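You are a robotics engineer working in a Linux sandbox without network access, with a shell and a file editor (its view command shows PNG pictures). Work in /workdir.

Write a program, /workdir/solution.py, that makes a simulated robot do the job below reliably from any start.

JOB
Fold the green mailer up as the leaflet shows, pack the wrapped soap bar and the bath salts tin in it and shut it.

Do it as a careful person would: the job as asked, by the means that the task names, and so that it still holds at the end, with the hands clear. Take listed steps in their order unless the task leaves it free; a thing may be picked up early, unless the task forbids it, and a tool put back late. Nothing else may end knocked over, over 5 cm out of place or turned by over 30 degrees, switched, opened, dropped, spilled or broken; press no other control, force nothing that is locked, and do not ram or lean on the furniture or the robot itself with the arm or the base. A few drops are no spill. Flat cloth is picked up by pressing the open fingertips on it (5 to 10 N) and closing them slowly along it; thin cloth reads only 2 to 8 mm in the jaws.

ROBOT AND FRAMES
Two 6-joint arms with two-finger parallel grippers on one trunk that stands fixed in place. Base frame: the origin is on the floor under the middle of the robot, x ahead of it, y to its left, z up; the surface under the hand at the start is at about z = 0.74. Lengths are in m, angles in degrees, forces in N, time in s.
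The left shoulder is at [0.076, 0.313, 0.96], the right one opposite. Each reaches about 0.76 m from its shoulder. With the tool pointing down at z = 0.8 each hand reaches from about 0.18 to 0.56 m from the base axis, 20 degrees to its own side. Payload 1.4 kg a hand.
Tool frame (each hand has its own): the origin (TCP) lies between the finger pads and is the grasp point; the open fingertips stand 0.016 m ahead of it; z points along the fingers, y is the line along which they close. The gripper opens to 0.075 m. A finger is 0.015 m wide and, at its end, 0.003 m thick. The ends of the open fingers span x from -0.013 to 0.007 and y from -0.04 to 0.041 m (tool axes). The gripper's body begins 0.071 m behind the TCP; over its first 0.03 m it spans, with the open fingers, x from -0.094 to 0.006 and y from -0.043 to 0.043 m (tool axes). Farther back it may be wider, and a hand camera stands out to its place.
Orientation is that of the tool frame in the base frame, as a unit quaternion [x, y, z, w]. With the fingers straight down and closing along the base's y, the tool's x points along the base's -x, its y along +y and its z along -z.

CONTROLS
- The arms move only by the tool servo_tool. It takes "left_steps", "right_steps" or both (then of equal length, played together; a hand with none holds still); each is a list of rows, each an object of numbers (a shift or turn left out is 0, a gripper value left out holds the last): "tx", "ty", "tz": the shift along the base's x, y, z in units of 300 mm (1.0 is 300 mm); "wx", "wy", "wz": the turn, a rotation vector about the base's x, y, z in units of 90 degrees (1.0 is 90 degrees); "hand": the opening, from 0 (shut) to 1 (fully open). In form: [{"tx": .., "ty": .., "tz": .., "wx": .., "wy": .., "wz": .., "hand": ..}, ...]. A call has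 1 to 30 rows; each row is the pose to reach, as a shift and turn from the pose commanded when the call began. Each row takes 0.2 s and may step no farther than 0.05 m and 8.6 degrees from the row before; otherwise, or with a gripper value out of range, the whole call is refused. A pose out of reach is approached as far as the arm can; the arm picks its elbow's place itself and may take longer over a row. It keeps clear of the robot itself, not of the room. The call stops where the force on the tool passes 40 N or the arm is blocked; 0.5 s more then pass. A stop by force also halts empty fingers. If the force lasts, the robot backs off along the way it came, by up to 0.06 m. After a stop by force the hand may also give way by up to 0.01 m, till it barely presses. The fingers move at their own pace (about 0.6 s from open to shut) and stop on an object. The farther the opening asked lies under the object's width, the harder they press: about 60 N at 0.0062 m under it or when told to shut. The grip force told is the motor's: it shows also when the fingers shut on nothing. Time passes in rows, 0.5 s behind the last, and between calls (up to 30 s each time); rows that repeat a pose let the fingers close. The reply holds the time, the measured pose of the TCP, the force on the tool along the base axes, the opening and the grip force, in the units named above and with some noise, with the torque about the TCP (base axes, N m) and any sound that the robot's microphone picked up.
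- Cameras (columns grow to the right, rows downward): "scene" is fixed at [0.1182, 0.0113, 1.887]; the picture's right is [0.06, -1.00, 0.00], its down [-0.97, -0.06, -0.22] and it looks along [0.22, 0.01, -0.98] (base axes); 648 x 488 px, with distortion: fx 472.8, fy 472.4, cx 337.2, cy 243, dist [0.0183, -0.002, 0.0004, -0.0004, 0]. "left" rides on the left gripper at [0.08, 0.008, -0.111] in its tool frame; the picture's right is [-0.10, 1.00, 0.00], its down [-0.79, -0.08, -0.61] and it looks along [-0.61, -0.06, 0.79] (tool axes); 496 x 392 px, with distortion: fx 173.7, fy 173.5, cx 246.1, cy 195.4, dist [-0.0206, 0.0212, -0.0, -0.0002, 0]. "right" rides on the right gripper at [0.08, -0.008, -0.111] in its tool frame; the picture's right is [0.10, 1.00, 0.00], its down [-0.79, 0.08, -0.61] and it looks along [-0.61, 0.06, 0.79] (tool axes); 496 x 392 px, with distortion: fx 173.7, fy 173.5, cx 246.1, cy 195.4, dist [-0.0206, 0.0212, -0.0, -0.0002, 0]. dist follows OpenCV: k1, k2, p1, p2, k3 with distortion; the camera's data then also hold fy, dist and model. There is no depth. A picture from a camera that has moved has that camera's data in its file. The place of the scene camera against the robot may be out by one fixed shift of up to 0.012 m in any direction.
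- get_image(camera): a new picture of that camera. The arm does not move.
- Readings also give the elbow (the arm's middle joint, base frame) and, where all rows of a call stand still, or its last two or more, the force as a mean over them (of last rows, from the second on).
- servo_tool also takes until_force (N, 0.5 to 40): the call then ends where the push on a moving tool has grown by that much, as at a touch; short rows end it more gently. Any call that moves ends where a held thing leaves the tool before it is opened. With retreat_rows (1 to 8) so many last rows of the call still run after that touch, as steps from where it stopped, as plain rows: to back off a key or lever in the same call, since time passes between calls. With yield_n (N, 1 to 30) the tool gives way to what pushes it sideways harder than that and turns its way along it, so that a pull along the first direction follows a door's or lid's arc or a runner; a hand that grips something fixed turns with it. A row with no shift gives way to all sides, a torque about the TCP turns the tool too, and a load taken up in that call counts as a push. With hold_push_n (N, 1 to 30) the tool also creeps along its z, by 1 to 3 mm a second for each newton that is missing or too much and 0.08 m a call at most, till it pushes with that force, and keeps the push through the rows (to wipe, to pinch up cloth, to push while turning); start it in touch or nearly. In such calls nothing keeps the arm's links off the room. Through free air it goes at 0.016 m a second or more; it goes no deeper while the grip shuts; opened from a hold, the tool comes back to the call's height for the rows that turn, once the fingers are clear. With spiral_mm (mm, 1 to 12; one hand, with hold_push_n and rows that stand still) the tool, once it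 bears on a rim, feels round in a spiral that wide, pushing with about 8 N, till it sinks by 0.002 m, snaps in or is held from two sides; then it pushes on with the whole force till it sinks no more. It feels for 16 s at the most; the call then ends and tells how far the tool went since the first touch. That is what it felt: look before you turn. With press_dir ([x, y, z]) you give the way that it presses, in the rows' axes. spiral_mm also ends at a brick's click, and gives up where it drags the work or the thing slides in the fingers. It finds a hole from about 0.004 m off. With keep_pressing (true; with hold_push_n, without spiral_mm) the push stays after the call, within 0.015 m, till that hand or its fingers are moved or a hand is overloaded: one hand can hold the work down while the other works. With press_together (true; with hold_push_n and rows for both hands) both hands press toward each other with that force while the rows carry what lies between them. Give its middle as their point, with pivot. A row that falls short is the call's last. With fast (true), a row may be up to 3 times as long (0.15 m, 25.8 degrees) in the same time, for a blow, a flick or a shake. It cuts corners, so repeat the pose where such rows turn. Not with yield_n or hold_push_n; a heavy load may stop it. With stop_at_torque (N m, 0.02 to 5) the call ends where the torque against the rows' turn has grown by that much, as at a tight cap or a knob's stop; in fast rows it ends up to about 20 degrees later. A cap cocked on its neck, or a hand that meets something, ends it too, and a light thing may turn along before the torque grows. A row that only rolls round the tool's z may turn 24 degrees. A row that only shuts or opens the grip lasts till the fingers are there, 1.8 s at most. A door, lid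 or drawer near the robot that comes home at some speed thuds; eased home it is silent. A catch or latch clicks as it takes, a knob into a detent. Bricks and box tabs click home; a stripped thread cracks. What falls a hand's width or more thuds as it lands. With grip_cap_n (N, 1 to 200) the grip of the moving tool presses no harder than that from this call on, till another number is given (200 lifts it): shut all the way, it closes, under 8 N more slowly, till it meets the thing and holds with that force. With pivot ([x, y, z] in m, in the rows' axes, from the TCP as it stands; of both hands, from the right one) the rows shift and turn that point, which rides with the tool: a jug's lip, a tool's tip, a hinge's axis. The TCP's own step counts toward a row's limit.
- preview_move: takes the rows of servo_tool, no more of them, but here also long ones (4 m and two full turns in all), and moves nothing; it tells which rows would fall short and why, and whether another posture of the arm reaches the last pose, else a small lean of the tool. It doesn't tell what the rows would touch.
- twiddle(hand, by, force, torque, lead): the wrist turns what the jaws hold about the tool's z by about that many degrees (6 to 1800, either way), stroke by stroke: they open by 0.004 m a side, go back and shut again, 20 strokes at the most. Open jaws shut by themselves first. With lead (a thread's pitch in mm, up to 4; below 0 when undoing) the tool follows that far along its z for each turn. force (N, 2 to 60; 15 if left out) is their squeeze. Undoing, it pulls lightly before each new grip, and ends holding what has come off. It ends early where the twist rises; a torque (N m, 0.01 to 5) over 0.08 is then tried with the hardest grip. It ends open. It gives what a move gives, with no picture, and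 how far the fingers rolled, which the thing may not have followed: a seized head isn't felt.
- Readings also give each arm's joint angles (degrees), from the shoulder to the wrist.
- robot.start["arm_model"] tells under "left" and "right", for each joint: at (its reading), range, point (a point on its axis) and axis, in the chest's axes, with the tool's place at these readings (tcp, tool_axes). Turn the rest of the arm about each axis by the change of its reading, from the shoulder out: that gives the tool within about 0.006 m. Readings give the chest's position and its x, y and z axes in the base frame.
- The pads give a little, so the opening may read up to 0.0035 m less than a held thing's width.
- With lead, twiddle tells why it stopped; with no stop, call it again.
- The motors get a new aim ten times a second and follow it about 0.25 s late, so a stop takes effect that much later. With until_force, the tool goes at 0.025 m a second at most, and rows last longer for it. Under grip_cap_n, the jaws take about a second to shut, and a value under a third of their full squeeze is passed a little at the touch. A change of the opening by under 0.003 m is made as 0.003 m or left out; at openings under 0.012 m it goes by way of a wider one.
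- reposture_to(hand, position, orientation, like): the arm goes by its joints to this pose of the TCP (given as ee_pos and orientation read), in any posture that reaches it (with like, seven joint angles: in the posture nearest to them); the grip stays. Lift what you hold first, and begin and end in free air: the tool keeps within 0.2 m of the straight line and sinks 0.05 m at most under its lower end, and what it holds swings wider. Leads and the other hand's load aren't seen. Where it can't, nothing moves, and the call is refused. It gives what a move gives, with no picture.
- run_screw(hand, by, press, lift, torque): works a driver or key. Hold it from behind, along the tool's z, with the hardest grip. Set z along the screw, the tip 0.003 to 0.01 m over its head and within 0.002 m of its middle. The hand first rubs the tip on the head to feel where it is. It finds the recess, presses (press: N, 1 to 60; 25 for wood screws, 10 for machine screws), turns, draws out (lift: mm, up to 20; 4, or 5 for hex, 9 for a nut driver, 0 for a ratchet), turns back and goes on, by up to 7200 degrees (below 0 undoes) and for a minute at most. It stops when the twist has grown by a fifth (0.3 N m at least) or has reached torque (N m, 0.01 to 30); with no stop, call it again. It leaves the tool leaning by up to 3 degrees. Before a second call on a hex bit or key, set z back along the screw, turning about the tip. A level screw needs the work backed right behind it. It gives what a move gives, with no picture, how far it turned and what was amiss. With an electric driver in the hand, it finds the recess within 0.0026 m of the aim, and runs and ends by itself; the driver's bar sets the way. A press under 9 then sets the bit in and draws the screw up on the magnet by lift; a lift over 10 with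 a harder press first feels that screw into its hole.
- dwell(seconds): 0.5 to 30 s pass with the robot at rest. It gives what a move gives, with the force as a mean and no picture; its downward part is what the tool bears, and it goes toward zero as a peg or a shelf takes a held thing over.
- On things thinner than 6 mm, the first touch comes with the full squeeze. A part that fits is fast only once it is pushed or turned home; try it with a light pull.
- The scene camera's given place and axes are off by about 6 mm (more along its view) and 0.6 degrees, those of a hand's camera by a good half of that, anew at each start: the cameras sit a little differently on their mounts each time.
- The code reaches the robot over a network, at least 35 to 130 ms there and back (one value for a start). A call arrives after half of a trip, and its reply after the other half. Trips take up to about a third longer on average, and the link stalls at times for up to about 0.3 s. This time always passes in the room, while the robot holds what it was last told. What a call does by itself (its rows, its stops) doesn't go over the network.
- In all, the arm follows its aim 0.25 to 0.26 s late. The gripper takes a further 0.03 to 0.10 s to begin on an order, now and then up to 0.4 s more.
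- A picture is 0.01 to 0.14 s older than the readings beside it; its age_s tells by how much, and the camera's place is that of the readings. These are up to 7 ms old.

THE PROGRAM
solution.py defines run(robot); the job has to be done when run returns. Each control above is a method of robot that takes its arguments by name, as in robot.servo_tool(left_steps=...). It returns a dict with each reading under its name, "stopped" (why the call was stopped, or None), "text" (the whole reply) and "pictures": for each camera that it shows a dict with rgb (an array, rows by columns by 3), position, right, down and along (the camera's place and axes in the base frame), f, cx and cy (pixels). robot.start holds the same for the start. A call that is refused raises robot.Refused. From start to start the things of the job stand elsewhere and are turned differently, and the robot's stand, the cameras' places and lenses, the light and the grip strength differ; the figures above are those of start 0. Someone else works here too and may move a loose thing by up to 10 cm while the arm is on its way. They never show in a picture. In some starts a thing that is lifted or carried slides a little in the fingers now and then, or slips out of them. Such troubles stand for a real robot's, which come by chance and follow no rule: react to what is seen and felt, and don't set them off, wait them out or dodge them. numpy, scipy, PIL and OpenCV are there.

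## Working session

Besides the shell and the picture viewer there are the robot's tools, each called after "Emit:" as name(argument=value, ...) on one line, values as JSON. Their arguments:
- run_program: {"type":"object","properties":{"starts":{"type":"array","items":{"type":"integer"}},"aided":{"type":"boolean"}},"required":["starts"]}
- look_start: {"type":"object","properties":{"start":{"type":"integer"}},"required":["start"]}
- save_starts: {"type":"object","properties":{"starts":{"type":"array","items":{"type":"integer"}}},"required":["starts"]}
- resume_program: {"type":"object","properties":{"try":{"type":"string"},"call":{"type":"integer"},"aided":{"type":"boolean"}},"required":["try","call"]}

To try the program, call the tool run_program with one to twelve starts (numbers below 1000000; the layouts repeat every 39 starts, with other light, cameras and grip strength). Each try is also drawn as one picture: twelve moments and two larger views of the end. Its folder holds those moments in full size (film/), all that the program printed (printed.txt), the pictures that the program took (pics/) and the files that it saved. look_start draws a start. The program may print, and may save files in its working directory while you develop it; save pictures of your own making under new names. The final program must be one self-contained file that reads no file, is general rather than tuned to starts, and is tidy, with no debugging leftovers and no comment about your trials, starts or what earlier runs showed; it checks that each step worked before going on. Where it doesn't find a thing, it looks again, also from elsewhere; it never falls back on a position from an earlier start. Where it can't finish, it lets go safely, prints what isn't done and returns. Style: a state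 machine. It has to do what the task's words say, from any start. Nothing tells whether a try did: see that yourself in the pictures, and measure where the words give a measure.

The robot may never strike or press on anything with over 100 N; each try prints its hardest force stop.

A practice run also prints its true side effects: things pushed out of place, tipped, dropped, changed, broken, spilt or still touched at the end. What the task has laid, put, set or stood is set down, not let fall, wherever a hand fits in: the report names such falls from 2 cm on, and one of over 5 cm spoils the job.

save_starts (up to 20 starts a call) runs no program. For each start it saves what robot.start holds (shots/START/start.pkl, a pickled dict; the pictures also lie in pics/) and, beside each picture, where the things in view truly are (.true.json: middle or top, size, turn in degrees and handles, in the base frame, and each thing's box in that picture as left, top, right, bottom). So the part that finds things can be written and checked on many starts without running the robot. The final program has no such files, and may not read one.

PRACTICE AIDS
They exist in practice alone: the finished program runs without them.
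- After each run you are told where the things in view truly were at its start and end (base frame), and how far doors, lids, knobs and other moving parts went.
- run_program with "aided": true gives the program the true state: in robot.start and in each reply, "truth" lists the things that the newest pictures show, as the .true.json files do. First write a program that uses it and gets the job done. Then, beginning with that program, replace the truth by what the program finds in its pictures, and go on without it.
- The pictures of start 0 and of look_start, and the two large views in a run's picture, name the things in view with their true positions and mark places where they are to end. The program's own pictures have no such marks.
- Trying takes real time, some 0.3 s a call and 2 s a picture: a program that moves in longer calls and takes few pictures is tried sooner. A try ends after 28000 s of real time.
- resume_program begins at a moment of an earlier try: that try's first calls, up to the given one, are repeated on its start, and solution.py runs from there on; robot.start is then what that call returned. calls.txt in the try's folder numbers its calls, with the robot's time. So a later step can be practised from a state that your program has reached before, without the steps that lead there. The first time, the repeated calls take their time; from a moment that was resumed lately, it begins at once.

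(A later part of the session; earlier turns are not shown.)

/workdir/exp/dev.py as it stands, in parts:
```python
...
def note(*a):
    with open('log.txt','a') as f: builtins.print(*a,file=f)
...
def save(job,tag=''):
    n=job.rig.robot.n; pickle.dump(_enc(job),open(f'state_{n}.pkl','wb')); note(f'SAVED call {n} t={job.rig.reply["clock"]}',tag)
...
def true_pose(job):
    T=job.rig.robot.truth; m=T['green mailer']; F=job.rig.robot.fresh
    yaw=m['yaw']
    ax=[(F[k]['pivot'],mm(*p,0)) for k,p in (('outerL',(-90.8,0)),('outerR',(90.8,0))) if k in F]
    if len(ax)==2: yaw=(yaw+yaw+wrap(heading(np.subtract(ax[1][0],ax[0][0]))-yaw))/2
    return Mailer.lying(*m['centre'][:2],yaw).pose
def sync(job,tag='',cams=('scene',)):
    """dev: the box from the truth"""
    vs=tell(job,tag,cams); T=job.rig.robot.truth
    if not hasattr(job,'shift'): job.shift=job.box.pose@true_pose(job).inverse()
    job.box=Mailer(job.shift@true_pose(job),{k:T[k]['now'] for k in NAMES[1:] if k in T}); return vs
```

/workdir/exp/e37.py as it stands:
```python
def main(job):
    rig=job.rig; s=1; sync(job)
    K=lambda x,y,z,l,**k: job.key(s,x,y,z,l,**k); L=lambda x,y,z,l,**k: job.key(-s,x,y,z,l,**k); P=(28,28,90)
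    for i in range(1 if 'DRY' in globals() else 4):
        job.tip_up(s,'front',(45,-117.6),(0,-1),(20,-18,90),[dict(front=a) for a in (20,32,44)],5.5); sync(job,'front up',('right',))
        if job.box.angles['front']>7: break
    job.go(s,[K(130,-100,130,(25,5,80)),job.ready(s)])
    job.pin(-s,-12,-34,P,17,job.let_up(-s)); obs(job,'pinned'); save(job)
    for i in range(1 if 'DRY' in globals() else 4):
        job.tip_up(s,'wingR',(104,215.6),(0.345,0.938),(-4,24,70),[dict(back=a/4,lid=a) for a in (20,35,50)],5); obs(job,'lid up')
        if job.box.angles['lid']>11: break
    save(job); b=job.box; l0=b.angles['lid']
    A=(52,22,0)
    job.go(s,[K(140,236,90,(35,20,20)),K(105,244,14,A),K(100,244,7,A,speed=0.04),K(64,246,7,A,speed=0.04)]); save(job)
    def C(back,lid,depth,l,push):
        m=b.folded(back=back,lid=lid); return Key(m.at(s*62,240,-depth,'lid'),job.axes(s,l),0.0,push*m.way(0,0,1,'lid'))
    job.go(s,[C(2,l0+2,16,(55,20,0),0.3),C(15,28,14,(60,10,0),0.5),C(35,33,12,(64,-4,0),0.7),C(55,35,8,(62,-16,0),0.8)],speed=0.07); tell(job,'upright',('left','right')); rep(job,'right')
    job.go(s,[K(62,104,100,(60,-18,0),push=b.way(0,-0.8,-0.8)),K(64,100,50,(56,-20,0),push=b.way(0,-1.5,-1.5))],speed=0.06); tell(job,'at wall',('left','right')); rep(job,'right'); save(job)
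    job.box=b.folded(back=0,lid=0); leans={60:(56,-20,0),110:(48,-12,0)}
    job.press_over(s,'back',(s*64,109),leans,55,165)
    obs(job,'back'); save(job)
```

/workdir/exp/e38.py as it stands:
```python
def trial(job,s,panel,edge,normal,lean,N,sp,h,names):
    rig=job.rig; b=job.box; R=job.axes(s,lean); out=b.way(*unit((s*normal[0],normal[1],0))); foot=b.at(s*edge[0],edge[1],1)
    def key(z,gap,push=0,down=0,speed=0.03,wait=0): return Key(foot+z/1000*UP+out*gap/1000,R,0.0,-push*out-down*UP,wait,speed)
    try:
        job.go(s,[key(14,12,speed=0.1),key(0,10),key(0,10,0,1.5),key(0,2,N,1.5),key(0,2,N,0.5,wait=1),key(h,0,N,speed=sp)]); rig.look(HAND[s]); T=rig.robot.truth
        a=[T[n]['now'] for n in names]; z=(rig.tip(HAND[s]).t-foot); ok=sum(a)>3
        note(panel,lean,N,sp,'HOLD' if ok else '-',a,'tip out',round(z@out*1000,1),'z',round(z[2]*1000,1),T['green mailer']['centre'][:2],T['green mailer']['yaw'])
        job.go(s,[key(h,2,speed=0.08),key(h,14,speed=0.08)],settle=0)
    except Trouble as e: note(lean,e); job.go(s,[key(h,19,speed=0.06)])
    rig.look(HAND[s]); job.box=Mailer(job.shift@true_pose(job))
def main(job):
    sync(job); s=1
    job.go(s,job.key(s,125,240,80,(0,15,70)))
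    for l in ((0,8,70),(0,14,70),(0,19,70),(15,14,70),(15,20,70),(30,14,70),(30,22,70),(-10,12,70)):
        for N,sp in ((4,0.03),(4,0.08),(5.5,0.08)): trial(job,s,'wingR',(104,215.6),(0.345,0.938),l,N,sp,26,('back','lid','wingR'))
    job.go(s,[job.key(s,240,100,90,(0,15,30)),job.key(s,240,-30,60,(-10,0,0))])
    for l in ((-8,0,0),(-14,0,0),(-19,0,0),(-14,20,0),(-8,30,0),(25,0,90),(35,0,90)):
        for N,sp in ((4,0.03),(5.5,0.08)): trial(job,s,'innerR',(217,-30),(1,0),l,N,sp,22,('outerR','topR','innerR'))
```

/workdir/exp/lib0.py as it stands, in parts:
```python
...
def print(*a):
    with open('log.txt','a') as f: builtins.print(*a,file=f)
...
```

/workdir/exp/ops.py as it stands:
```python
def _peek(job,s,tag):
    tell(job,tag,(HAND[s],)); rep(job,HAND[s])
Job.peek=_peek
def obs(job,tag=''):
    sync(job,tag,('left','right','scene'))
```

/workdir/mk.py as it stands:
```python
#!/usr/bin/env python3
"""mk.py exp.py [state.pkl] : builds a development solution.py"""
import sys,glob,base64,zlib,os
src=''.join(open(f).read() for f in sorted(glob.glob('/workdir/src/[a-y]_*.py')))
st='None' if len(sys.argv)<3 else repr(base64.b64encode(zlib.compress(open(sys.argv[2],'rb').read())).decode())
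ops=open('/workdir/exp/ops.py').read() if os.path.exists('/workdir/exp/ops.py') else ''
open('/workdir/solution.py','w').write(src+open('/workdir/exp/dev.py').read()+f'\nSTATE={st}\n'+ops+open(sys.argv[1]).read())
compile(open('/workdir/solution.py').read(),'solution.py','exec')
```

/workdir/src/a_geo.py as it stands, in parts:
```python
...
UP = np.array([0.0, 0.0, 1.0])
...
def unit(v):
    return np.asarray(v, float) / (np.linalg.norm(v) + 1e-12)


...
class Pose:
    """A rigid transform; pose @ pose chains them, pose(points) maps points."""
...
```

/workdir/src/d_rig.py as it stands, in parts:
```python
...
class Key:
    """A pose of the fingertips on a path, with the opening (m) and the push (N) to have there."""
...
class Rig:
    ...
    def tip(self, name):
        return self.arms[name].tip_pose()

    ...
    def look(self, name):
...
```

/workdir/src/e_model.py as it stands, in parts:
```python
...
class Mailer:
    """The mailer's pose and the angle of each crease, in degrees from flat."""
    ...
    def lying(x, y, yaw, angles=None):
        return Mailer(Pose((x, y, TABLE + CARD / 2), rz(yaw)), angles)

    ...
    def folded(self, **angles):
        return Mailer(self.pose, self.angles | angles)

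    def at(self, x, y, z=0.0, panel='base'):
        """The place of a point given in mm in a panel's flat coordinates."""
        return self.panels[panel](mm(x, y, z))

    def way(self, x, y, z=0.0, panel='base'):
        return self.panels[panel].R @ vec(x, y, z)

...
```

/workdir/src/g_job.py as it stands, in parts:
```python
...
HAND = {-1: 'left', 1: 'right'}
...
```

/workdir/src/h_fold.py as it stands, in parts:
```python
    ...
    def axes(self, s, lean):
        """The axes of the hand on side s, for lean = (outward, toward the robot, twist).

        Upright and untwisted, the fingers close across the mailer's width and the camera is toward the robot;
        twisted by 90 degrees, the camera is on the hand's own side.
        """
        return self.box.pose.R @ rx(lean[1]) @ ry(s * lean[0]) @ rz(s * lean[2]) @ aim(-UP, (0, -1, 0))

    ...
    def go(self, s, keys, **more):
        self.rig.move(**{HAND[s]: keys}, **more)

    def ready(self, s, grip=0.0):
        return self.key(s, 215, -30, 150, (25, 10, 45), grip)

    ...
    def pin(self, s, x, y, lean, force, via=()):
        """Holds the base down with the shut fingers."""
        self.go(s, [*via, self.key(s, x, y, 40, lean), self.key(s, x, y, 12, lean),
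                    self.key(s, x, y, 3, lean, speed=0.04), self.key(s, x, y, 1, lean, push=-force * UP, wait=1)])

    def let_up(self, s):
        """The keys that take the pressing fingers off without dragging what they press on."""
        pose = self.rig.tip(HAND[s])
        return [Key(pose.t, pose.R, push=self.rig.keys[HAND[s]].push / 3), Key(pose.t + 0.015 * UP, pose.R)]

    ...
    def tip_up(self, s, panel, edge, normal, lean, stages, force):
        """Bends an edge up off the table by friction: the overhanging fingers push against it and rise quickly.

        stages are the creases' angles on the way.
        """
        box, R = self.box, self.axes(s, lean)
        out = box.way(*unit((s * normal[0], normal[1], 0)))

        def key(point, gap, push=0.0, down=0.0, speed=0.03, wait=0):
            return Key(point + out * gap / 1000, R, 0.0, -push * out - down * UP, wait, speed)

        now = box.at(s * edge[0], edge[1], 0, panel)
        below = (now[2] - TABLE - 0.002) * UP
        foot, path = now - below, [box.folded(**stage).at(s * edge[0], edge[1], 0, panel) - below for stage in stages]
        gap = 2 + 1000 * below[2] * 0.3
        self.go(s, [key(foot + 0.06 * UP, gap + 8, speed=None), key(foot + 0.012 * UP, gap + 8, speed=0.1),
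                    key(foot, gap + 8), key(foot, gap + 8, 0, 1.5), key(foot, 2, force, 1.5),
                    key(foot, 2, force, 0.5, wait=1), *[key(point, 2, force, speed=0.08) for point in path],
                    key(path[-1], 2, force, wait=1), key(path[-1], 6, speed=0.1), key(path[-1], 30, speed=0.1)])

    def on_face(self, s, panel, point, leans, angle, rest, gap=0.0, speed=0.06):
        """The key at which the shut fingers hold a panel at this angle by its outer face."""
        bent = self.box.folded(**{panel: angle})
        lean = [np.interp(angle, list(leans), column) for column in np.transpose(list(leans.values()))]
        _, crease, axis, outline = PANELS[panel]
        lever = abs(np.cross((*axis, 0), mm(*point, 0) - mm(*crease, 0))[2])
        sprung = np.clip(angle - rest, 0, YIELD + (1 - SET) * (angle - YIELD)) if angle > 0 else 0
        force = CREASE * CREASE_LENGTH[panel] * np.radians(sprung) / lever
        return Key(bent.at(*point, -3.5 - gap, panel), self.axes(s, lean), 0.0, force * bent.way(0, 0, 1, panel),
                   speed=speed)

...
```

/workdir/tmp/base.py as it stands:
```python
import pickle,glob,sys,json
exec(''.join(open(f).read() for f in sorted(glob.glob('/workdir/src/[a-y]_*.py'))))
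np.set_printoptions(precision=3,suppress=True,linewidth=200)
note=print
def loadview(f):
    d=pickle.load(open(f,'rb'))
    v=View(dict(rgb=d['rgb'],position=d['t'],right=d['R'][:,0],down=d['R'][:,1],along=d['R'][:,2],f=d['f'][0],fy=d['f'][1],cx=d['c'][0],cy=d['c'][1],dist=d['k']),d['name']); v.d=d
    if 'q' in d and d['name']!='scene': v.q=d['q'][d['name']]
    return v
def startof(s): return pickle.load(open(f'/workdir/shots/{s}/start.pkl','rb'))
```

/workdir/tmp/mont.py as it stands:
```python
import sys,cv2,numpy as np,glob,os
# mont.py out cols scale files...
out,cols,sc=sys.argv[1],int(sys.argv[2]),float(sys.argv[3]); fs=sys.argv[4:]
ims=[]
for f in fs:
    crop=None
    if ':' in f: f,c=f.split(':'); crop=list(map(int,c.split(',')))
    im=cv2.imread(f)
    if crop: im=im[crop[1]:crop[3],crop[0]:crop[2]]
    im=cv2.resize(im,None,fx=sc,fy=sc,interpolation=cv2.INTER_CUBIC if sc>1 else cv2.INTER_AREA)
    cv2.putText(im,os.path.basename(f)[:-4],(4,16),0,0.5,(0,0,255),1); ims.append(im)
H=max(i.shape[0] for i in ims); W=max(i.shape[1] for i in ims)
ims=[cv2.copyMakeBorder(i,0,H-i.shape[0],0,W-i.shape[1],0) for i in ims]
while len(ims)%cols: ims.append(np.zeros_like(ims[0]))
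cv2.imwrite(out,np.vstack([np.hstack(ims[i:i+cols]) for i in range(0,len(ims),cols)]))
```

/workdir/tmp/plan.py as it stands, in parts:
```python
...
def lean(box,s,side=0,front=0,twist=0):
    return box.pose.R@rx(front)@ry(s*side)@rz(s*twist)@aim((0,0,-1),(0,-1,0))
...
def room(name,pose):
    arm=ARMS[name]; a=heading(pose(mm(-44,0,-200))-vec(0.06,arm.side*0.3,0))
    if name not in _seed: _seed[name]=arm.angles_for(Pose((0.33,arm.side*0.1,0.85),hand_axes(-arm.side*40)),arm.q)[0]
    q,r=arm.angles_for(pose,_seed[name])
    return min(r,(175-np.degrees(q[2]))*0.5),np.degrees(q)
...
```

Emit:
resume_program(try="051_start8", call=63, aided=true)

```text
start 8: the program ran to its end; ended at 91 s after 1 calls; force stops 0; side effects: pillow box is still touched; picture: runs/052_start8/film.png
truly, at the start (base frame, m): green mailer middle [0.437, -0.01, 0.741], turned -93.0 degrees; wrapped soap bar middle [0.572, 0.149, 0.749], turned -123.0 degrees; green mailer inside top [0.441, -0.011, 0.742], turned -93.0 degrees; bath salts tin middle [0.582, -0.338, 0.749], turned 94.0 degrees; green mailer left inner wall middle [0.447, 0.178, 0.741], turned to 0.0 degrees (shut 90.0, open 0.0); green mailer left wall top middle [0.445, 0.145, 0.741], turned to 0.0 degrees (shut 90.0, open 0.0); green mailer right inner wall middle [0.428, -0.198, 0.741], turned to 0.0 degrees (shut 90.0, open 0.0); green mailer left front ear middle [0.358, 0.107, 0.741], turned to -0.0 degrees (shut 90.0, open 0.0); green mailer left outer wall middle [0.443, 0.111, 0.741], turned to -0.0 degrees (shut 90.0, open 0.0); green mailer right wall top middle [0.43, -0.165, 0.741], turned to 0.0 degrees (shut 90.0, open 0.0)
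truly, at the end (base frame, m): green mailer middle [0.368, 0.005, 0.741], turned -93.0 degrees; wrapped soap bar middle [0.558, 0.168, 0.749], turned -155.0 degrees; green mailer inside top [0.372, 0.005, 0.742], turned -93.0 degrees; bath salts tin middle [0.582, -0.338, 0.749], turned 94.0 degrees; green mailer front wall middle [0.282, 0.01, 0.749], turned to 15.2 degrees (shut 90.0, open 0.0); green mailer right front ear middle [0.278, -0.103, 0.749], turned to -0.0 degrees (shut 90.0, open 0.0); green mailer left front ear middle [0.289, 0.123, 0.749], turned to -0.0 degrees (shut 90.0, open 0.0); green mailer right outer wall middle [0.362, -0.116, 0.741], turned to 0.4 degrees (shut 90.0, open 0.0); green mailer back wall middle [0.455, 0.001, 0.741], turned to 0.0 degrees (shut 90.0, open 0.0); green mailer left outer wall middle [0.374, 0.127, 0.741], turned to 0.0 degrees (shut 90.0, open 0.0); green mailer right wall top middle [0.36, -0.15, 0.741], turned to -0.1 degrees (shut 90.0, open 0.0); green mailer left wall top middle [0.375, 0.16, 0.741], turned to -0.0 degrees (shut 90.0, open 0.0); green mailer right back ear middle [0.447, -0.112, 0.741], turned to 0.0 degrees (shut 90.0, open 0.0); green mailer right inner wall middle [0.358, -0.183, 0.742], turned to -0.1 degrees (shut 90.0, open 0.0); green mailer left back ear middle [0.459, 0.114, 0.741], turned to 0.0 degrees (shut 90.0, open 0.0); green mailer left inner wall middle [0.377, 0.193, 0.741], turned to -0.0 degrees (shut 90.0, open 0.0)
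truly, parts that move: green mailer left inner wall turns from 90 (shut) to 0 (open) degrees: 0 at the start, 0 to 0 on the way, -0 at the end; green mailer left wall top turns from 90 (shut) to 0 (open) degrees: 0 at the start, 0 to 0 on the way, -0 at the end; green mailer right inner wall turns from 90 (shut) to 0 (open) degrees: 0 at the start, -0.1 to 0 on the way, -0.1 at the end; green mailer left front ear turns from 90 (shut) to 0 (open) degrees: -0 at the start, -0 to -0 on the way, -0 at the end; green mailer left outer wall turns from 90 (shut) to 0 (open) degrees: -0 at the start, -0 to -0 on the way, 0 at the end; green mailer right wall top turns from 90 (shut) to 0 (open) degrees: 0 at the start, -0.1 to 0 on the way, -0.1 at the end; green mailer right front ear turns from 90 (shut) to 0 (open) degrees: 0 at the start, 0 to 0 on the way, -0 at the end; green mailer right outer wall turns from 90 (shut) to 0 (open) degrees: -0 at the start, -0 to 0.4 on the way, 0.4 at the end
```

```bash
cd /workdir && ./lg
```

```text
== /workdir/runs/052_start8
[64]  M [0.368, 0.005, 0.741] yaw -93.0 tilt 0 front=15
Traceback (most recent call last):
  File "solution.py", line 856, in run
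    try: main(job)
         ~~~~^^^^^
  File "solution.py", line 890, in main
    job.go(s,job.key(s,125,240,80,(0,15,70)))
    ~~~~~~^^^^^^^^^^^^^^^^^^^^^^^^^^^^^^^^^^^
  File "solution.py", line 726, in go
    self.rig.move(**{HAND[s]: keys}, **more)
    ~~~~~~~~~~~~~^^^^^^^^^^^^^^^^^^^^^^^^^^^
  File "solution.py", line 358, in move
    orders = {name: self.orders(name, r + r[-1:] * settle) for name, r in rows.items()}
                    ~~~~~~~~~~~^^^^^^^^^^^^^^^^^^^^^^^^^^^
  File "solution.py", line 346, in orders
    raise Trouble(f'the {name} hand cannot reach {np.round(pose.t, 3)}')
<run_path>.Trouble: the right hand cannot reach [ 0.595 -0.143  0.821]

SAVED call 64 t=91.2 end
```

```bash
cd /workdir && cat > tmp/p4.py <<'EOF'
exec(open('/workdir/tmp/plan.py').read())
for x0,e,n,tw in ((0.368,(104,215.6),(0.345,0.938),70),(0.368,(124,208.2),(0.345,0.938),70),(0.368,(135.5,190),(1,0),0),(0.368,(77.7,245),(1,0),0)):
  b=Mailer.lying(x0,0,-90); N=b.way(*n); print(e)
  for sd in ((0,15,30,45) if tw else (-8,-16)):
    row=[]
    for fr in (5,10,15,20,25,30,40):
        R=lean(b,1,sd,fr,tw); p=Pose(b.at(*e,1)+N*0.012,R); r,q=room('right',p)
        row.append(f"{fr}: ov{np.degrees(np.arcsin(R[:,2]@N)):.0f} el{q[2]:.0f}" if r>0 else f'{fr}: --')
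    print('  ',sd,row)
EOF
python3 tmp/p4.py
```

```text
(104, 215.6)
   0 ['5: --', '10: --', '15: --', '20: ov19 el44', '25: ov23 el57', '30: ov28 el67', '40: ov37 el82']
   15 ['5: --', '10: ov4 el27', '15: ov8 el49', '20: ov13 el62', '25: ov17 el72', '30: ov21 el80', '40: ov30 el93']
   30 ['5: ov-6 el17', '10: ov-2 el46', '15: ov2 el60', '20: ov6 el70', '25: ov10 el79', '30: ov14 el86', '40: ov20 el98']
   45 ['5: ov-11 el36', '10: ov-7 el52', '15: ov-4 el64', '20: ov-1 el73', '25: ov2 el80', '30: ov5 el87', '40: ov11 el98']
(124, 208.2)
   0 ['5: --', '10: --', '15: ov14 el40', '20: ov19 el55', '25: ov23 el66', '30: ov28 el75', '40: ov37 el88']
   15 ['5: --', '10: ov4 el42', '15: ov8 el57', '20: ov13 el68', '25: ov17 el78', '30: ov21 el85', '40: ov30 el98']
   30 ['5: ov-6 el36', '10: ov-2 el54', '15: ov2 el66', '20: ov6 el75', '25: ov10 el83', '30: ov14 el90', '40: ov20 el102']
   45 ['5: ov-11 el44', '10: ov-7 el58', '15: ov-4 el68', '20: ov-1 el77', '25: ov2 el84', '30: ov5 el90', '40: ov11 el101']
(135.5, 190)
   -8 ['5: --', '10: ov8 el26', '15: ov8 el48', '20: ov8 el61', '25: ov8 el72', '30: ov8 el80', '40: ov8 el95']
   -16 ['5: --', '10: --', '15: ov16 el35', '20: ov16 el52', '25: ov16 el64', '30: ov16 el73', '40: ov16 el89']
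(77.7, 245)
   -8 ['5: --', '10: --', '15: --', '20: --', '25: --', '30: ov8 el38', '40: ov8 el64']
   -16 ['5: --', '10: --', '15: --', '20: --', '25: --', '30: --', '40: ov16 el53']
```

```bash
cd /workdir && python3 - <<'EOF'
s=open('exp/e38.py').read()
s=s.replace("job.key(s,125,240,80,(0,15,70))","job.key(s,125,230,80,(15,25,70))").replace("((0,8,70),(0,14,70),(0,19,70),(15,14,70),(15,20,70),(30,14,70),(30,22,70),(-10,12,70))","((15,16,70),(15,21,70),(15,26,70),(30,22,70),(30,28,70),(30,34,70),(2,21,70),(42,35,70))")
s=s.replace("    except Trouble as e: note(lean,e); job.go(s,[key(h,19,speed=0.06)])","    except Trouble as e: note(lean,e)")
open('exp/e38.py','w').write(s)
EOF
./mk.py exp/e38.py runs/051_start8/state_63.pkl
```

```text
(no output)
```

Emit:
resume_program(try="051_start8", call=63, aided=true)

```text
start 8: the program ran to its end; ended at 264 s after 149 calls; force stops 0; side effects: pillow box is still touched; picture: runs/053_start8/film.png
truly, at the start (base frame, m): green mailer middle [0.437, -0.01, 0.741], turned -93.0 degrees; wrapped soap bar middle [0.572, 0.149, 0.749], turned -123.0 degrees; green mailer inside top [0.441, -0.011, 0.742], turned -93.0 degrees; bath salts tin middle [0.582, -0.338, 0.749], turned 94.0 degrees; green mailer left inner wall middle [0.447, 0.178, 0.741], turned to 0.0 degrees (shut 90.0, open 0.0); green mailer left wall top middle [0.445, 0.145, 0.741], turned to 0.0 degrees (shut 90.0, open 0.0); green mailer right inner wall middle [0.428, -0.198, 0.741], turned to 0.0 degrees (shut 90.0, open 0.0); green mailer left front ear middle [0.358, 0.107, 0.741], turned to -0.0 degrees (shut 90.0, open 0.0); green mailer left outer wall middle [0.443, 0.111, 0.741], turned to -0.0 degrees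 (shut 90.0, open 0.0); green mailer right wall top middle [0.43, -0.165, 0.741], turned to 0.0 degrees (shut 90.0, open 0.0)
truly, at the end (base frame, m): green mailer middle [0.369, 0.005, 0.741], turned -93.0 degrees; wrapped soap bar middle [0.558, 0.168, 0.749], turned -155.0 degrees; green mailer inside top [0.373, 0.005, 0.742], turned -93.0 degrees; bath salts tin middle [0.582, -0.338, 0.749], turned 94.0 degrees; green mailer front wall middle [0.284, 0.009, 0.749], turned to 15.2 degrees (shut 90.0, open 0.0); green mailer right inner wall middle [0.36, -0.182, 0.741], turned to 0.0 degrees (shut 90.0, open 0.0); green mailer right wall top middle [0.362, -0.15, 0.741], turned to -0.1 degrees (shut 90.0, open 0.0); green mailer right front ear middle [0.279, -0.104, 0.749], turned to -0.0 degrees (shut 90.0, open 0.0); green mailer right outer wall middle [0.363, -0.116, 0.741], turned to 0.0 degrees (shut 90.0, open 0.0); green mailer left front ear middle [0.29, 0.122, 0.749], turned to -0.0 degrees (shut 90.0, open 0.0); green mailer back wall middle [0.456, 0.001, 0.741], turned to 0.0 degrees (shut 90.0, open 0.0); green mailer left outer wall middle [0.375, 0.127, 0.741], turned to 0.0 degrees (shut 90.0, open 0.0); green mailer left wall top middle [0.376, 0.161, 0.741], turned to -0.0 degrees (shut 90.0, open 0.0); green mailer right back ear middle [0.449, -0.112, 0.741], turned to 0.0 degrees (shut 90.0, open 0.0); green mailer left back ear middle [0.46, 0.114, 0.741], turned to 0.0 degrees (shut 90.0, open 0.0); green mailer left inner wall middle [0.378, 0.193, 0.741], turned to -0.0 degrees (shut 90.0, open 0.0)
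truly, parts that move: green mailer left inner wall turns from 90 (shut) to 0 (open) degrees: 0 at the start, 0 to 0 on the way, -0 at the end; green mailer left wall top turns from 90 (shut) to 0 (open) degrees: 0 at the start, 0 to 0 on the way, -0 at the end; green mailer right inner wall turns from 90 (shut) to 0 (open) degrees: 0 at the start, -0.1 to 10.8 on the way, 0 at the end; green mailer left front ear turns from 90 (shut) to 0 (open) degrees: -0 at the start, -0 to -0 on the way, -0 at the end; green mailer left outer wall turns from 90 (shut) to 0 (open) degrees: -0 at the start, -0 to -0 on the way, 0 at the end; green mailer right wall top turns from 90 (shut) to 0 (open) degrees: 0 at the start, -0.2 to 10.5 on the way, -0.1 at the end; green mailer front wall turns from 90 (shut) to 0 (open) degrees: 15.2 at the start, 15.2 to 15.2 on the way, 15.2 at the end; green mailer right front ear turns from 90 (shut) to 0 (open) degrees: -0 at the start, -0 to -0 on the way, -0 at the end
```

```bash
cd /workdir && ./lg
```

```text
== /workdir/runs/053_start8
[64]  M [0.368, 0.005, 0.741] yaw -93.0 tilt 0 front=15
wingR (15, 16, 70) 4 0.03 HOLD [4.8, 4.1, 3.7] tip out -5.4 z 19.9 [0.368, 0.005] -93.0
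wingR (15, 16, 70) 4 0.08 HOLD [5.2, 4.4, 4.9] tip out -5.3 z 21.5 [0.368, 0.005] -93.0
wingR (15, 16, 70) 5.5 0.08 HOLD [5.0, 5.5, 5.0] tip out -7.1 z 22.6 [0.368, 0.005] -93.0
wingR (15, 21, 70) 4 0.03 HOLD [3.6, 3.4, 3.7] tip out -4.8 z 15.7 [0.368, 0.005] -93.0
wingR (15, 21, 70) 4 0.08 HOLD [5.0, 4.2, 5.0] tip out -5.4 z 21.4 [0.368, 0.005] -93.0
wingR (15, 21, 70) 5.5 0.08 HOLD [4.9, 5.1, 4.8] tip out -6.5 z 21.8 [0.368, 0.005] -93.0
wingR (15, 26, 70) 4 0.03 HOLD [4.0, 3.4, 4.1] tip out -5.0 z 17.4 [0.368, 0.005] -93.0
wingR (15, 26, 70) 4 0.08 HOLD [4.9, 4.1, 4.7] tip out -5.4 z 21.0 [0.368, 0.005] -93.0
wingR (15, 26, 70) 5.5 0.08 HOLD [4.7, 4.9, 5.0] tip out -6.4 z 21.9 [0.368, 0.005] -93.0
wingR (30, 22, 70) 4 0.03 HOLD [4.3, 3.9, 4.4] tip out -5.7 z 20.0 [0.368, 0.005] -93.0
wingR (30, 22, 70) 4 0.08 - [0.0, -0.1, -0.0] tip out -25.5 z 13.8 [0.368, 0.005] -93.0
wingR (30, 22, 70) 5.5 0.08 - [-0.0, 0.0, 0.0] tip out -38.4 z 9.0 [0.368, 0.005] -93.0
wingR (30, 28, 70) 4 0.03 - [0.0, -0.0, -0.0] tip out -25.4 z 10.7 [0.368, 0.005] -93.0
wingR (30, 28, 70) 4 0.08 - [0.0, -0.0, -0.0] tip out -26.0 z 10.6 [0.368, 0.005] -93.0
wingR (30, 28, 70) 5.5 0.08 - [0.0, -0.0, -0.0] tip out -34.9 z 9.7 [0.368, 0.005] -93.0
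wingR (30, 34, 70) 4 0.03 - [0.0, -0.0, -0.0] tip out -25.0 z 6.8 [0.368, 0.005] -93.0
wingR (30, 34, 70) 4 0.08 - [0.0, -0.0, -0.0] tip out -26.1 z 8.2 [0.368, 0.005] -93.0
wingR (30, 34, 70) 5.5 0.08 - [-0.0, -0.0, -0.0] tip out -36.4 z 3.1 [0.368, 0.005] -93.0
wingR (2, 21, 70) 4 0.03 HOLD [5.2, 4.3, 4.1] tip out -3.9 z 20.9 [0.368, 0.005] -93.0
wingR (2, 21, 70) 4 0.08 HOLD [5.0, 4.4, 4.8] tip out -4.3 z 20.6 [0.368, 0.005] -93.0
wingR (2, 21, 70) 5.5 0.08 HOLD [5.1, 5.3, 5.1] tip out -5.5 z 21.9 [0.368, 0.005] -93.0
wingR (42, 35, 70) 4 0.03 HOLD [4.5, 3.9, 2.9] tip out -5.8 z 21.1 [0.368, 0.005] -93.0
wingR (42, 35, 70) 4 0.08 HOLD [4.7, 4.1, 3.5] tip out -5.8 z 21.9 [0.368, 0.005] -93.0
wingR (42, 35, 70) 5.5 0.08 HOLD [4.7, 5.1, 3.6] tip out -6.8 z 23.6 [0.368, 0.005] -93.0
innerR (-8, 0, 0) 4 0.03 - [0.1, -0.1, -0.1] tip out -18.8 z 20.1 [0.369, 0.005] -93.0
innerR (-8, 0, 0) 5.5 0.08 - [0.1, -0.1, -0.1] tip out -28.2 z 21.6 [0.369, 0.005] -93.0
innerR (-14, 0, 0) 4 0.03 - [0.2, -0.2, -0.1] tip out -16.3 z 19.7 [0.369, 0.005] -93.0
innerR (-14, 0, 0) 5.5 0.08 HOLD [-0.0, 10.5, 10.8] tip out -2.7 z 21.5 [0.369, 0.005] -93.0
innerR (-19, 0, 0) 4 0.03 HOLD [1.0, 8.6, 8.6] tip out -1.6 z 20.0 [0.369, 0.005] -93.0
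innerR (-19, 0, 0) 5.5 0.08 HOLD [-0.0, 10.0, 10.3] tip out -2.8 z 20.6 [0.369, 0.005] -93.0
innerR (-14, 20, 0) 4 0.03 HOLD [0.6, 7.8, 7.8] tip out -1.6 z 19.9 [0.369, 0.005] -93.0
innerR (-14, 20, 0) 5.5 0.08 HOLD [-0.0, 8.4, 8.6] tip out -2.5 z 20.3 [0.369, 0.005] -93.0
(-8, 30, 0) the right hand cannot reach [ 0.32 -0.23  0.76]
(-8, 30, 0) the right hand cannot reach [ 0.32 -0.23  0.76]
innerR (25, 0, 90) 4 0.03 - [0.0, -0.1, 0.0] tip out -13.4 z 24.0 [0.369, 0.005] -93.0
innerR (25, 0, 90) 5.5 0.08 - [0.0, -0.1, 0.0] tip out -19.6 z 27.1 [0.369, 0.005] -93.0
innerR (35, 0, 90) 4 0.03 - [0.0, -0.1, 0.0] tip out -10.1 z 24.8 [0.369, 0.005] -93.0
innerR (35, 0, 90) 5.5 0.08 - [0.0, -0.1, 0.0] tip out -16.1 z 27.4 [0.369, 0.005] -93.0
SAVED call 212 t=264.1 end
```

```bash
cd /workdir && cat > exp/e39.py <<'EOF'
def trial(job,s,panel,edge,normal,lean,N,sp,h,names,D,D2):
    rig=job.rig; b=job.box; R=job.axes(s,lean); out=b.way(*unit((s*normal[0],normal[1],0))); foot=b.at(s*edge[0],edge[1],1)
    def key(z,gap,push=0,down=0,speed=0.03,wait=0): return Key(foot+z/1000*UP+out*gap/1000,R,0.0,-push*out-down*UP,wait,speed)
    def at(): z=rig.tip(HAND[s]).t-foot; return f'({z@out*1000:.1f},{z[2]*1000:.1f})'
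    try:
        job.go(s,[key(14,12,speed=0.1),key(0,10),key(0,10,0,D)]); p0=at()
        job.go(s,[key(0,2,N,D),key(0,2,N,D2,wait=1)]); p1=at()
        job.go(s,[key(h,0,N,speed=sp)]); rig.look(HAND[s]); T=rig.robot.truth
        a=[T[n]['now'] for n in names]; ok=sum(a)>3
        note(panel,lean,N,sp,D,D2,'HOLD' if ok else '-',a,p0,p1,at())
        job.go(s,[key(h,2,speed=0.08),key(h,14,speed=0.08)],settle=0)
    except Trouble as e: note(lean,e)
    rig.look(HAND[s]); job.box=Mailer(job.shift@true_pose(job))
def main(job):
    sync(job); s=1
    job.go(s,job.key(s,125,230,80,(15,25,70)))
    for l in ((15,21,70),(30,28,70),(-4,24,70)):
        for D,D2 in ((1.5,0.5),(3,0.5),(3,2.5)): trial(job,s,'wingR',(104,215.6),(0.345,0.938),l,5,0.06,26,('back','lid','wingR'),D,D2)
    job.go(s,[job.key(s,240,100,90,(0,15,30)),job.key(s,240,-30,60,(-10,0,0))])
    for l in ((-8,0,0),(-14,0,0),(-20,10,0),(-26,10,0),(30,0,90)):
        for D,D2 in ((1.5,0.5),(3,0.5),(3,2.5)): trial(job,s,'innerR',(217,-30),(1,0),l,5,0.06,22,('outerR','topR','innerR'),D,D2)
EOF
./mk.py exp/e39.py runs/051_start8/state_63.pkl
```

```text
(no output)
```

Emit:
resume_program(try="051_start8", call=63, aided=true)

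```text
start 8: the program ran to its end; ended at 243 s after 147 calls; force stops 0; side effects: pillow box is still touched; picture: runs/054_start8/film.png
truly, at the start (base frame, m): green mailer middle [0.437, -0.01, 0.741], turned -93.0 degrees; wrapped soap bar middle [0.572, 0.149, 0.749], turned -123.0 degrees; green mailer inside top [0.441, -0.011, 0.742], turned -93.0 degrees; bath salts tin middle [0.582, -0.338, 0.749], turned 94.0 degrees; green mailer left inner wall middle [0.447, 0.178, 0.741], turned to 0.0 degrees (shut 90.0, open 0.0); green mailer left wall top middle [0.445, 0.145, 0.741], turned to 0.0 degrees (shut 90.0, open 0.0); green mailer right inner wall middle [0.428, -0.198, 0.741], turned to 0.0 degrees (shut 90.0, open 0.0); green mailer left front ear middle [0.358, 0.107, 0.741], turned to -0.0 degrees (shut 90.0, open 0.0); green mailer left outer wall middle [0.443, 0.111, 0.741], turned to -0.0 degrees (shut 90.0, open 0.0); green mailer right wall top middle [0.43, -0.165, 0.741], turned to 0.0 degrees (shut 90.0, open 0.0)
truly, at the end (base frame, m): green mailer middle [0.369, 0.006, 0.741], turned -93.0 degrees; wrapped soap bar middle [0.558, 0.168, 0.749], turned -155.0 degrees; green mailer inside top [0.373, 0.006, 0.742], turned -93.0 degrees; bath salts tin middle [0.582, -0.338, 0.749], turned 94.0 degrees; green mailer front wall middle [0.284, 0.01, 0.749], turned to 15.2 degrees (shut 90.0, open 0.0); green mailer right inner wall middle [0.36, -0.182, 0.741], turned to 0.0 degrees (shut 90.0, open 0.0); green mailer right wall top middle [0.362, -0.149, 0.741], turned to -0.1 degrees (shut 90.0, open 0.0); green mailer right front ear middle [0.279, -0.103, 0.749], turned to -0.0 degrees (shut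 90.0, open 0.0); green mailer right outer wall middle [0.363, -0.116, 0.741], turned to 0.0 degrees (shut 90.0, open 0.0); green mailer left front ear middle [0.29, 0.123, 0.749], turned to -0.0 degrees (shut 90.0, open 0.0); green mailer back wall middle [0.456, 0.002, 0.741], turned to 0.0 degrees (shut 90.0, open 0.0); green mailer left outer wall middle [0.375, 0.128, 0.741], turned to 0.0 degrees (shut 90.0, open 0.0); green mailer left wall top middle [0.376, 0.161, 0.741], turned to -0.0 degrees (shut 90.0, open 0.0); green mailer right back ear middle [0.449, -0.111, 0.741], turned to 0.0 degrees (shut 90.0, open 0.0); green mailer left back ear middle [0.46, 0.115, 0.741], turned to 0.0 degrees (shut 90.0, open 0.0); green mailer left inner wall middle [0.378, 0.194, 0.741], turned to -0.0 degrees (shut 90.0, open 0.0)
truly, parts that move: green mailer left inner wall turns from 90 (shut) to 0 (open) degrees: 0 at the start, 0 to 0 on the way, -0 at the end; green mailer left wall top turns from 90 (shut) to 0 (open) degrees: 0 at the start, 0 to 0 on the way, -0 at the end; green mailer right inner wall turns from 90 (shut) to 0 (open) degrees: 0 at the start, -0.1 to 10.4 on the way, 0 at the end; green mailer left front ear turns from 90 (shut) to 0 (open) degrees: -0 at the start, -0 to -0 on the way, -0 at the end; green mailer left outer wall turns from 90 (shut) to 0 (open) degrees: -0 at the start, -0 to -0 on the way, 0 at the end; green mailer right wall top turns from 90 (shut) to 0 (open) degrees: 0 at the start, -0.2 to 10.3 on the way, -0.1 at the end; green mailer front wall turns from 90 (shut) to 0 (open) degrees: 15.2 at the start, 15.2 to 15.2 on the way, 15.2 at the end; green mailer right front ear turns from 90 (shut) to 0 (open) degrees: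 -0 at the start, -0 to -0 on the way, -0 at the end
```

```bash
cd /workdir && ./lg
```

```text
== /workdir/runs/054_start8
[64]  M [0.368, 0.005, 0.741] yaw -93.0 tilt 0 front=15
wingR (15, 21, 70) 5 0.06 1.5 0.5 HOLD [4.7, 4.7, 4.0] (9.6,-3.1) (-5.0,-2.2) (-6.3,20.6)
wingR (15, 21, 70) 5 0.06 3 0.5 HOLD [5.0, 4.9, 5.1] (8.3,-3.5) (-4.7,-2.2) (-6.2,22.2)
wingR (15, 21, 70) 5 0.06 3 2.5 HOLD [4.7, 4.7, 4.7] (7.7,-3.4) (-2.9,-3.3) (-6.1,20.7)
wingR (30, 28, 70) 5 0.06 1.5 0.5 HOLD [4.5, 4.4, 4.7] (10.1,-1.7) (-3.8,-0.7) (-6.4,21.5)
wingR (30, 28, 70) 5 0.06 3 0.5 HOLD [4.4, 4.3, 4.4] (8.1,-2.2) (-3.2,-0.7) (-6.5,20.9)
wingR (30, 28, 70) 5 0.06 3 2.5 HOLD [4.5, 4.6, 4.8] (7.3,-2.2) (-2.0,-1.4) (-6.8,22.1)
wingR (-4, 24, 70) 5 0.06 1.5 0.5 HOLD [4.8, 4.9, 4.6] (9.9,-4.1) (-3.2,-3.4) (-5.0,20.4)
wingR (-4, 24, 70) 5 0.06 3 0.5 HOLD [5.0, 4.9, 4.8] (8.0,-4.5) (-3.2,-3.5) (-4.9,21.0)
wingR (-4, 24, 70) 5 0.06 3 2.5 HOLD [5.1, 5.1, 4.7] (9.0,-4.4) (-3.4,-4.0) (-5.2,21.2)
innerR (-8, 0, 0) 5 0.06 1.5 0.5 - [0.0, -0.1, 0.1] (10.9,-1.5) (1.5,-1.1) (-20.4,21.7)
innerR (-8, 0, 0) 5 0.06 3 0.5 HOLD [0.5, 9.9, 9.9] (11.0,-2.5) (1.5,-1.9) (-3.0,21.2)
innerR (-8, 0, 0) 5 0.06 3 2.5 - [0.2, -0.2, -0.0] (11.2,-2.4) (1.3,-2.1) (-19.9,21.5)
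innerR (-14, 0, 0) 5 0.06 1.5 0.5 HOLD [0.6, 9.6, 9.6] (10.0,-2.0) (1.1,-2.1) (-3.0,20.6)
innerR (-14, 0, 0) 5 0.06 3 0.5 HOLD [0.0, 10.3, 10.4] (10.9,-2.2) (1.9,-2.1) (-2.9,20.7)
innerR (-14, 0, 0) 5 0.06 3 2.5 HOLD [-0.0, 9.9, 10.0] (11.3,-2.2) (1.7,-2.3) (-2.7,20.3)
innerR (-20, 10, 0) 5 0.06 1.5 0.5 HOLD [-0.0, 9.3, 9.4] (11.2,-0.6) (1.3,-0.4) (-2.1,20.6)
innerR (-20, 10, 0) 5 0.06 3 0.5 HOLD [0.0, 9.6, 9.7] (11.4,-0.6) (1.4,-0.4) (-2.3,20.8)
innerR (-20, 10, 0) 5 0.06 3 2.5 HOLD [0.0, 9.2, 9.3] (12.6,-0.6) (1.6,-0.7) (-2.2,19.7)
innerR (-26, 10, 0) 5 0.06 1.5 0.5 HOLD [0.6, 8.1, 8.2] (13.3,-0.3) (1.0,-0.4) (-1.8,19.7)
innerR (-26, 10, 0) 5 0.06 3 0.5 HOLD [-0.0, 8.9, 9.1] (12.7,-0.6) (1.0,-0.8) (-1.8,19.7)
innerR (-26, 10, 0) 5 0.06 3 2.5 HOLD [-0.0, 9.5, 9.7] (12.8,-0.5) (1.1,-0.8) (-2.0,20.9)
innerR (30, 0, 90) 5 0.06 1.5 0.5 - [0.1, -0.1, 0.0] (11.6,0.5) (-1.5,1.4) (-16.2,26.9)
innerR (30, 0, 90) 5 0.06 3 0.5 - [0.0, -0.1, 0.0] (11.4,0.4) (8.7,1.1) (-16.4,26.6)
innerR (30, 0, 90) 5 0.06 3 2.5 - [0.0, -0.1, 0.0] (11.3,0.2) (9.0,0.7) (-15.6,26.5)
SAVED call 210 t=242.5 end
```

```bash
cd /workdir && python3 - <<'EOF'
s=open('src/h_fold.py').read()
a=s.index("        self.go(s, [key(foot + 0.06 * UP"); b=s.index("    def on_face(")
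s=s[:a]+'''        self.go(s, [key(foot + 0.06 * UP, gap + 9, speed=None), key(foot + 0.012 * UP, gap + 9, speed=0.1),
                    key(foot, gap + 8), key(foot, gap + 8, 0, 3)])
        self.go(s, [key(foot, 2, force, 3), key(foot, 2, force, 0.5, wait=1)])
        self.go(s, [*[key(point, 2, force, speed=0.07) for point in path], key(path[-1], 2, force, wait=1),
                    key(path[-1], 6, speed=0.1), key(path[-1], 30, speed=0.1)])

'''+s[b:]
open('src/h_fold.py','w').write(s)
s=open('exp/e37.py').read()
a=s.index("    for i in range(1 if"); b=s.index("    for i in range(1 if",a+10)
s=s[:a]+s[b:]
s=s.replace("(-4,24,70)","(8,25,70)").replace("    save(job); b=job.box;","    else: return\n    save(job); b=job.box;")
s+='''    job.box=job.box.folded(back=80,lid=-15) if 'DRY' in globals() else job.box
    job.go(s,[K(190,120,130,(45,0,0)),job.ready(s)])
    job.pin(-s,-12,14,(30,4,90),16,job.let_up(-s)); obs(job,'pinned C'); save(job)
'''
open('exp/e40.py','w').write(s)
EOF
./mk.py exp/e40.py runs/051_start8/state_63.pkl
```

```text
(no output)
```

Emit:
resume_program(try="051_start8", call=63, aided=true)

```text
start 8: the program ran to its end; ended at 140 s after 34 calls; force stops 0; side effects: pillow box is still touched; picture: runs/055_start8/film.png
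truly, at the start (base frame, m): green mailer middle [0.437, -0.01, 0.741], turned -93.0 degrees; wrapped soap bar middle [0.572, 0.149, 0.749], turned -123.0 degrees; green mailer inside top [0.441, -0.011, 0.742], turned -93.0 degrees; bath salts tin middle [0.582, -0.338, 0.749], turned 94.0 degrees; green mailer left inner wall middle [0.447, 0.178, 0.741], turned to 0.0 degrees (shut 90.0, open 0.0); green mailer left wall top middle [0.445, 0.145, 0.741], turned to 0.0 degrees (shut 90.0, open 0.0); green mailer right inner wall middle [0.428, -0.198, 0.741], turned to 0.0 degrees (shut 90.0, open 0.0); green mailer left front ear middle [0.358, 0.107, 0.741], turned to -0.0 degrees (shut 90.0, open 0.0); green mailer left outer wall middle [0.443, 0.111, 0.741], turned to -0.0 degrees (shut 90.0, open 0.0); green mailer right wall top middle [0.43, -0.165, 0.741], turned to 0.0 degrees (shut 90.0, open 0.0)
truly, at the end (base frame, m): green mailer middle [0.366, 0.006, 0.741], turned -93.0 degrees; wrapped soap bar middle [0.558, 0.168, 0.749], turned -155.0 degrees; green mailer inside top [0.37, 0.006, 0.742], turned -93.0 degrees; bath salts tin middle [0.582, -0.338, 0.749], turned 94.0 degrees; green mailer back wall middle [0.453, 0.002, 0.746], turned to 9.9 degrees (shut 90.0, open 0.0); green mailer front wall middle [0.281, 0.011, 0.749], turned to 15.2 degrees (shut 90.0, open 0.0); green mailer lid middle [0.475, 0.001, 0.806], turned to 88.5 degrees (shut 90.0, open 0.0); green mailer right outer wall middle [0.36, -0.115, 0.741], turned to 0.2 degrees (shut 90.0, open 0.0); green mailer left outer wall middle [0.373, 0.128, 0.741], turned to 0.0 degrees (shut 90.0, open 0.0); green mailer right back ear middle [0.445, -0.111, 0.746], turned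 to 0.0 degrees (shut 90.0, open 0.0); green mailer left back ear middle [0.457, 0.115, 0.746], turned to 0.0 degrees (shut 90.0, open 0.0); green mailer right lid wing middle [0.47, -0.105, 0.807], turned to -0.8 degrees (shut 90.0, open 0.0); green mailer right front ear middle [0.276, -0.102, 0.749], turned to -0.0 degrees (shut 90.0, open 0.0); green mailer left front ear middle [0.288, 0.124, 0.749], turned to -0.0 degrees (shut 90.0, open 0.0); green mailer left lid wing middle [0.482, 0.106, 0.807], turned to -3.7 degrees (shut 90.0, open 0.0); green mailer right wall top middle [0.358, -0.149, 0.741], turned to -0.1 degrees (shut 90.0, open 0.0)
truly, parts that move: green mailer left inner wall turns from 90 (shut) to 0 (open) degrees: 0 at the start, 0 to 0 on the way, -0 at the end; green mailer left wall top turns from 90 (shut) to 0 (open) degrees: 0 at the start, 0 to 0 on the way, -0 at the end; green mailer right inner wall turns from 90 (shut) to 0 (open) degrees: 0 at the start, -0.1 to 0 on the way, -0.1 at the end; green mailer left front ear turns from 90 (shut) to 0 (open) degrees: -0 at the start, -0 to -0 on the way, -0 at the end; green mailer left outer wall turns from 90 (shut) to 0 (open) degrees: -0 at the start, -0 to -0 on the way, 0 at the end; green mailer right wall top turns from 90 (shut) to 0 (open) degrees: 0 at the start, -0.1 to 0 on the way, -0.1 at the end; green mailer front wall turns from 90 (shut) to 0 (open) degrees: 15.2 at the start, 15.2 to 15.2 on the way, 15.2 at the end; green mailer right front ear turns from 90 (shut) to 0 (open) degrees: -0 at the start, -0 to -0 on the way, -0 at the end
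```

```bash
cd /workdir && ./lg; ./last 4 0.6 '*' 8
```

```text
== /workdir/runs/055_start8
[64]  M [0.368, 0.005, 0.741] yaw -93.0 tilt 0 front=15
[70] lid up M [0.368, 0.005, 0.741] yaw -93.0 tilt 0 front=15 lid=2
[76] lid up M [0.368, 0.005, 0.741] yaw -93.0 tilt 0 front=15 lid=23 wingR=0
SAVED call 76 t=109.1 
SAVED call 77 t=114.2 
[80] upright M [0.368, 0.005, 0.741] yaw -93.0 tilt 0 front=15 back=19 lid=77 tuck=2 wingR=0
   [80]  right tip [ 0.4607 -0.0733  0.9103] box [ 64.2 101.  169.3] err [ 1.3 -2.2 -3.5] [-0.2  0.2 -0.4] F [7.0, -1.6, -2.3] w 0.0
[83] at wall M [0.368, 0.005, 0.741] yaw -93.0 tilt 0 front=15 back=6 lid=112 tuck=1 wingR=0
   [83]  right tip [ 0.4562 -0.0743  0.79  ] box [65.4 96.7 49. ] err [-3.4 -1.2 -1. ] [ 0.4  1.2 -0.2] F [-5.7, 0.3, 2.8] w 0.0
SAVED call 83 t=122.1 
[88] pressed back 165 M [0.368, 0.005, 0.741] yaw -93.0 tilt 0 front=15 back=26 lid=151 tuck=-38 wingR=-15
   [88]  right tip [ 0.3714 -0.0639  0.7712] box [60.9 11.3 30.2] err [ 8.9  2.5 24.7] [ 4.5 -0.3 -0.6] F [1.3, -6.3, 14.9] w 0.0
[92] back M [0.368, 0.005, 0.741] yaw -93.0 tilt 0 front=15 back=10 lid=101 tuck=-18
SAVED call 92 t=132.8 
[97] pinned C M [0.366, 0.006, 0.741] yaw -93.0 tilt 0 front=15 back=10 lid=88 wingR=-1 wingL=-4
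SAVED call 97 t=139.8 
SAVED call 97 t=139.8 end
```

View /workdir/tmp/m.png

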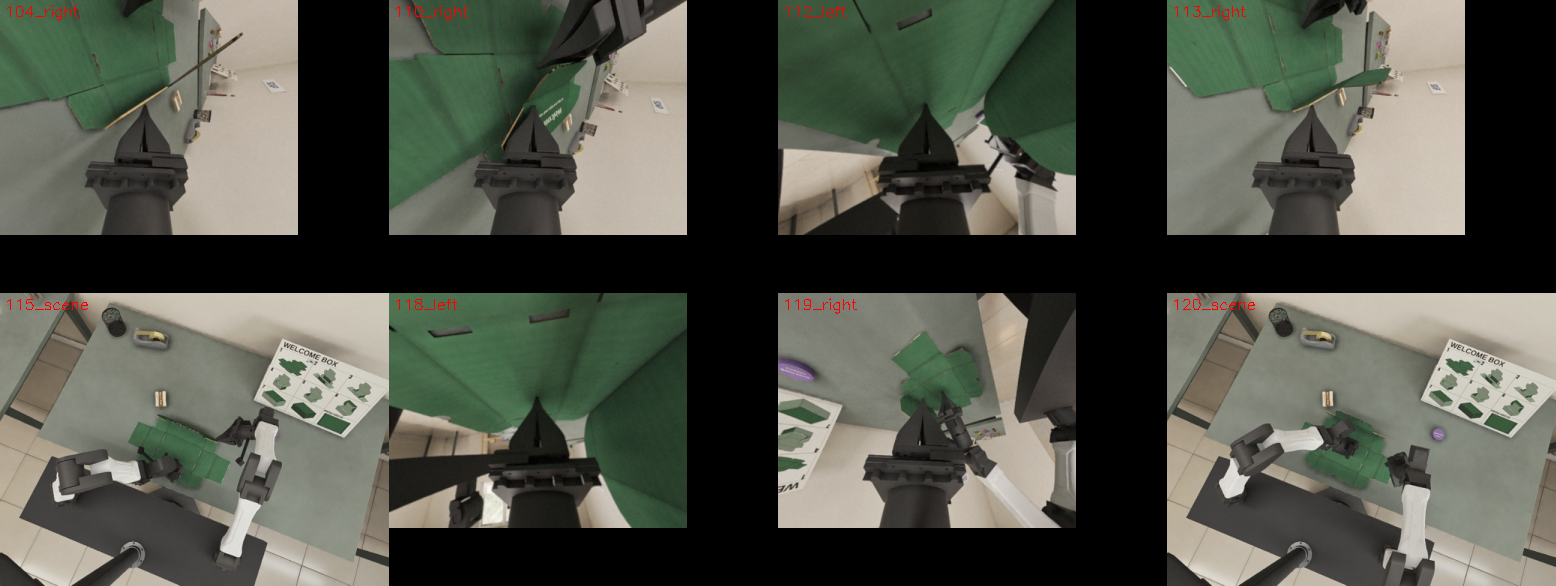

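```bash
cd /workdir && ls runs/055_start8/pics/*.png | tr '\n' ' '; python3 tmp/mont.py tmp/m.png 3 1.1 runs/055_start8/pics/09[5-9]_right.png runs/055_start8/pics/10[0-2]_right.png runs/048_start8/pics/125_right.png
```

```text
runs/055_start8/pics/081_scene.png runs/055_start8/pics/082_scene.png runs/055_start8/pics/087_left.png runs/055_start8/pics/088_right.png runs/055_start8/pics/089_scene.png runs/055_start8/pics/094_left.png runs/055_start8/pics/095_right.png runs/055_start8/pics/096_scene.png runs/055_start8/pics/100_left.png runs/055_start8/pics/101_right.png runs/055_start8/pics/103_left.png runs/055_start8/pics/104_right.png runs/055_start8/pics/110_right.png runs/055_start8/pics/112_left.png runs/055_start8/pics/113_right.png runs/055_start8/pics/115_scene.png runs/055_start8/pics/118_left.png runs/055_start8/pics/119_right.png runs/055_start8/pics/120_scene.png 
```

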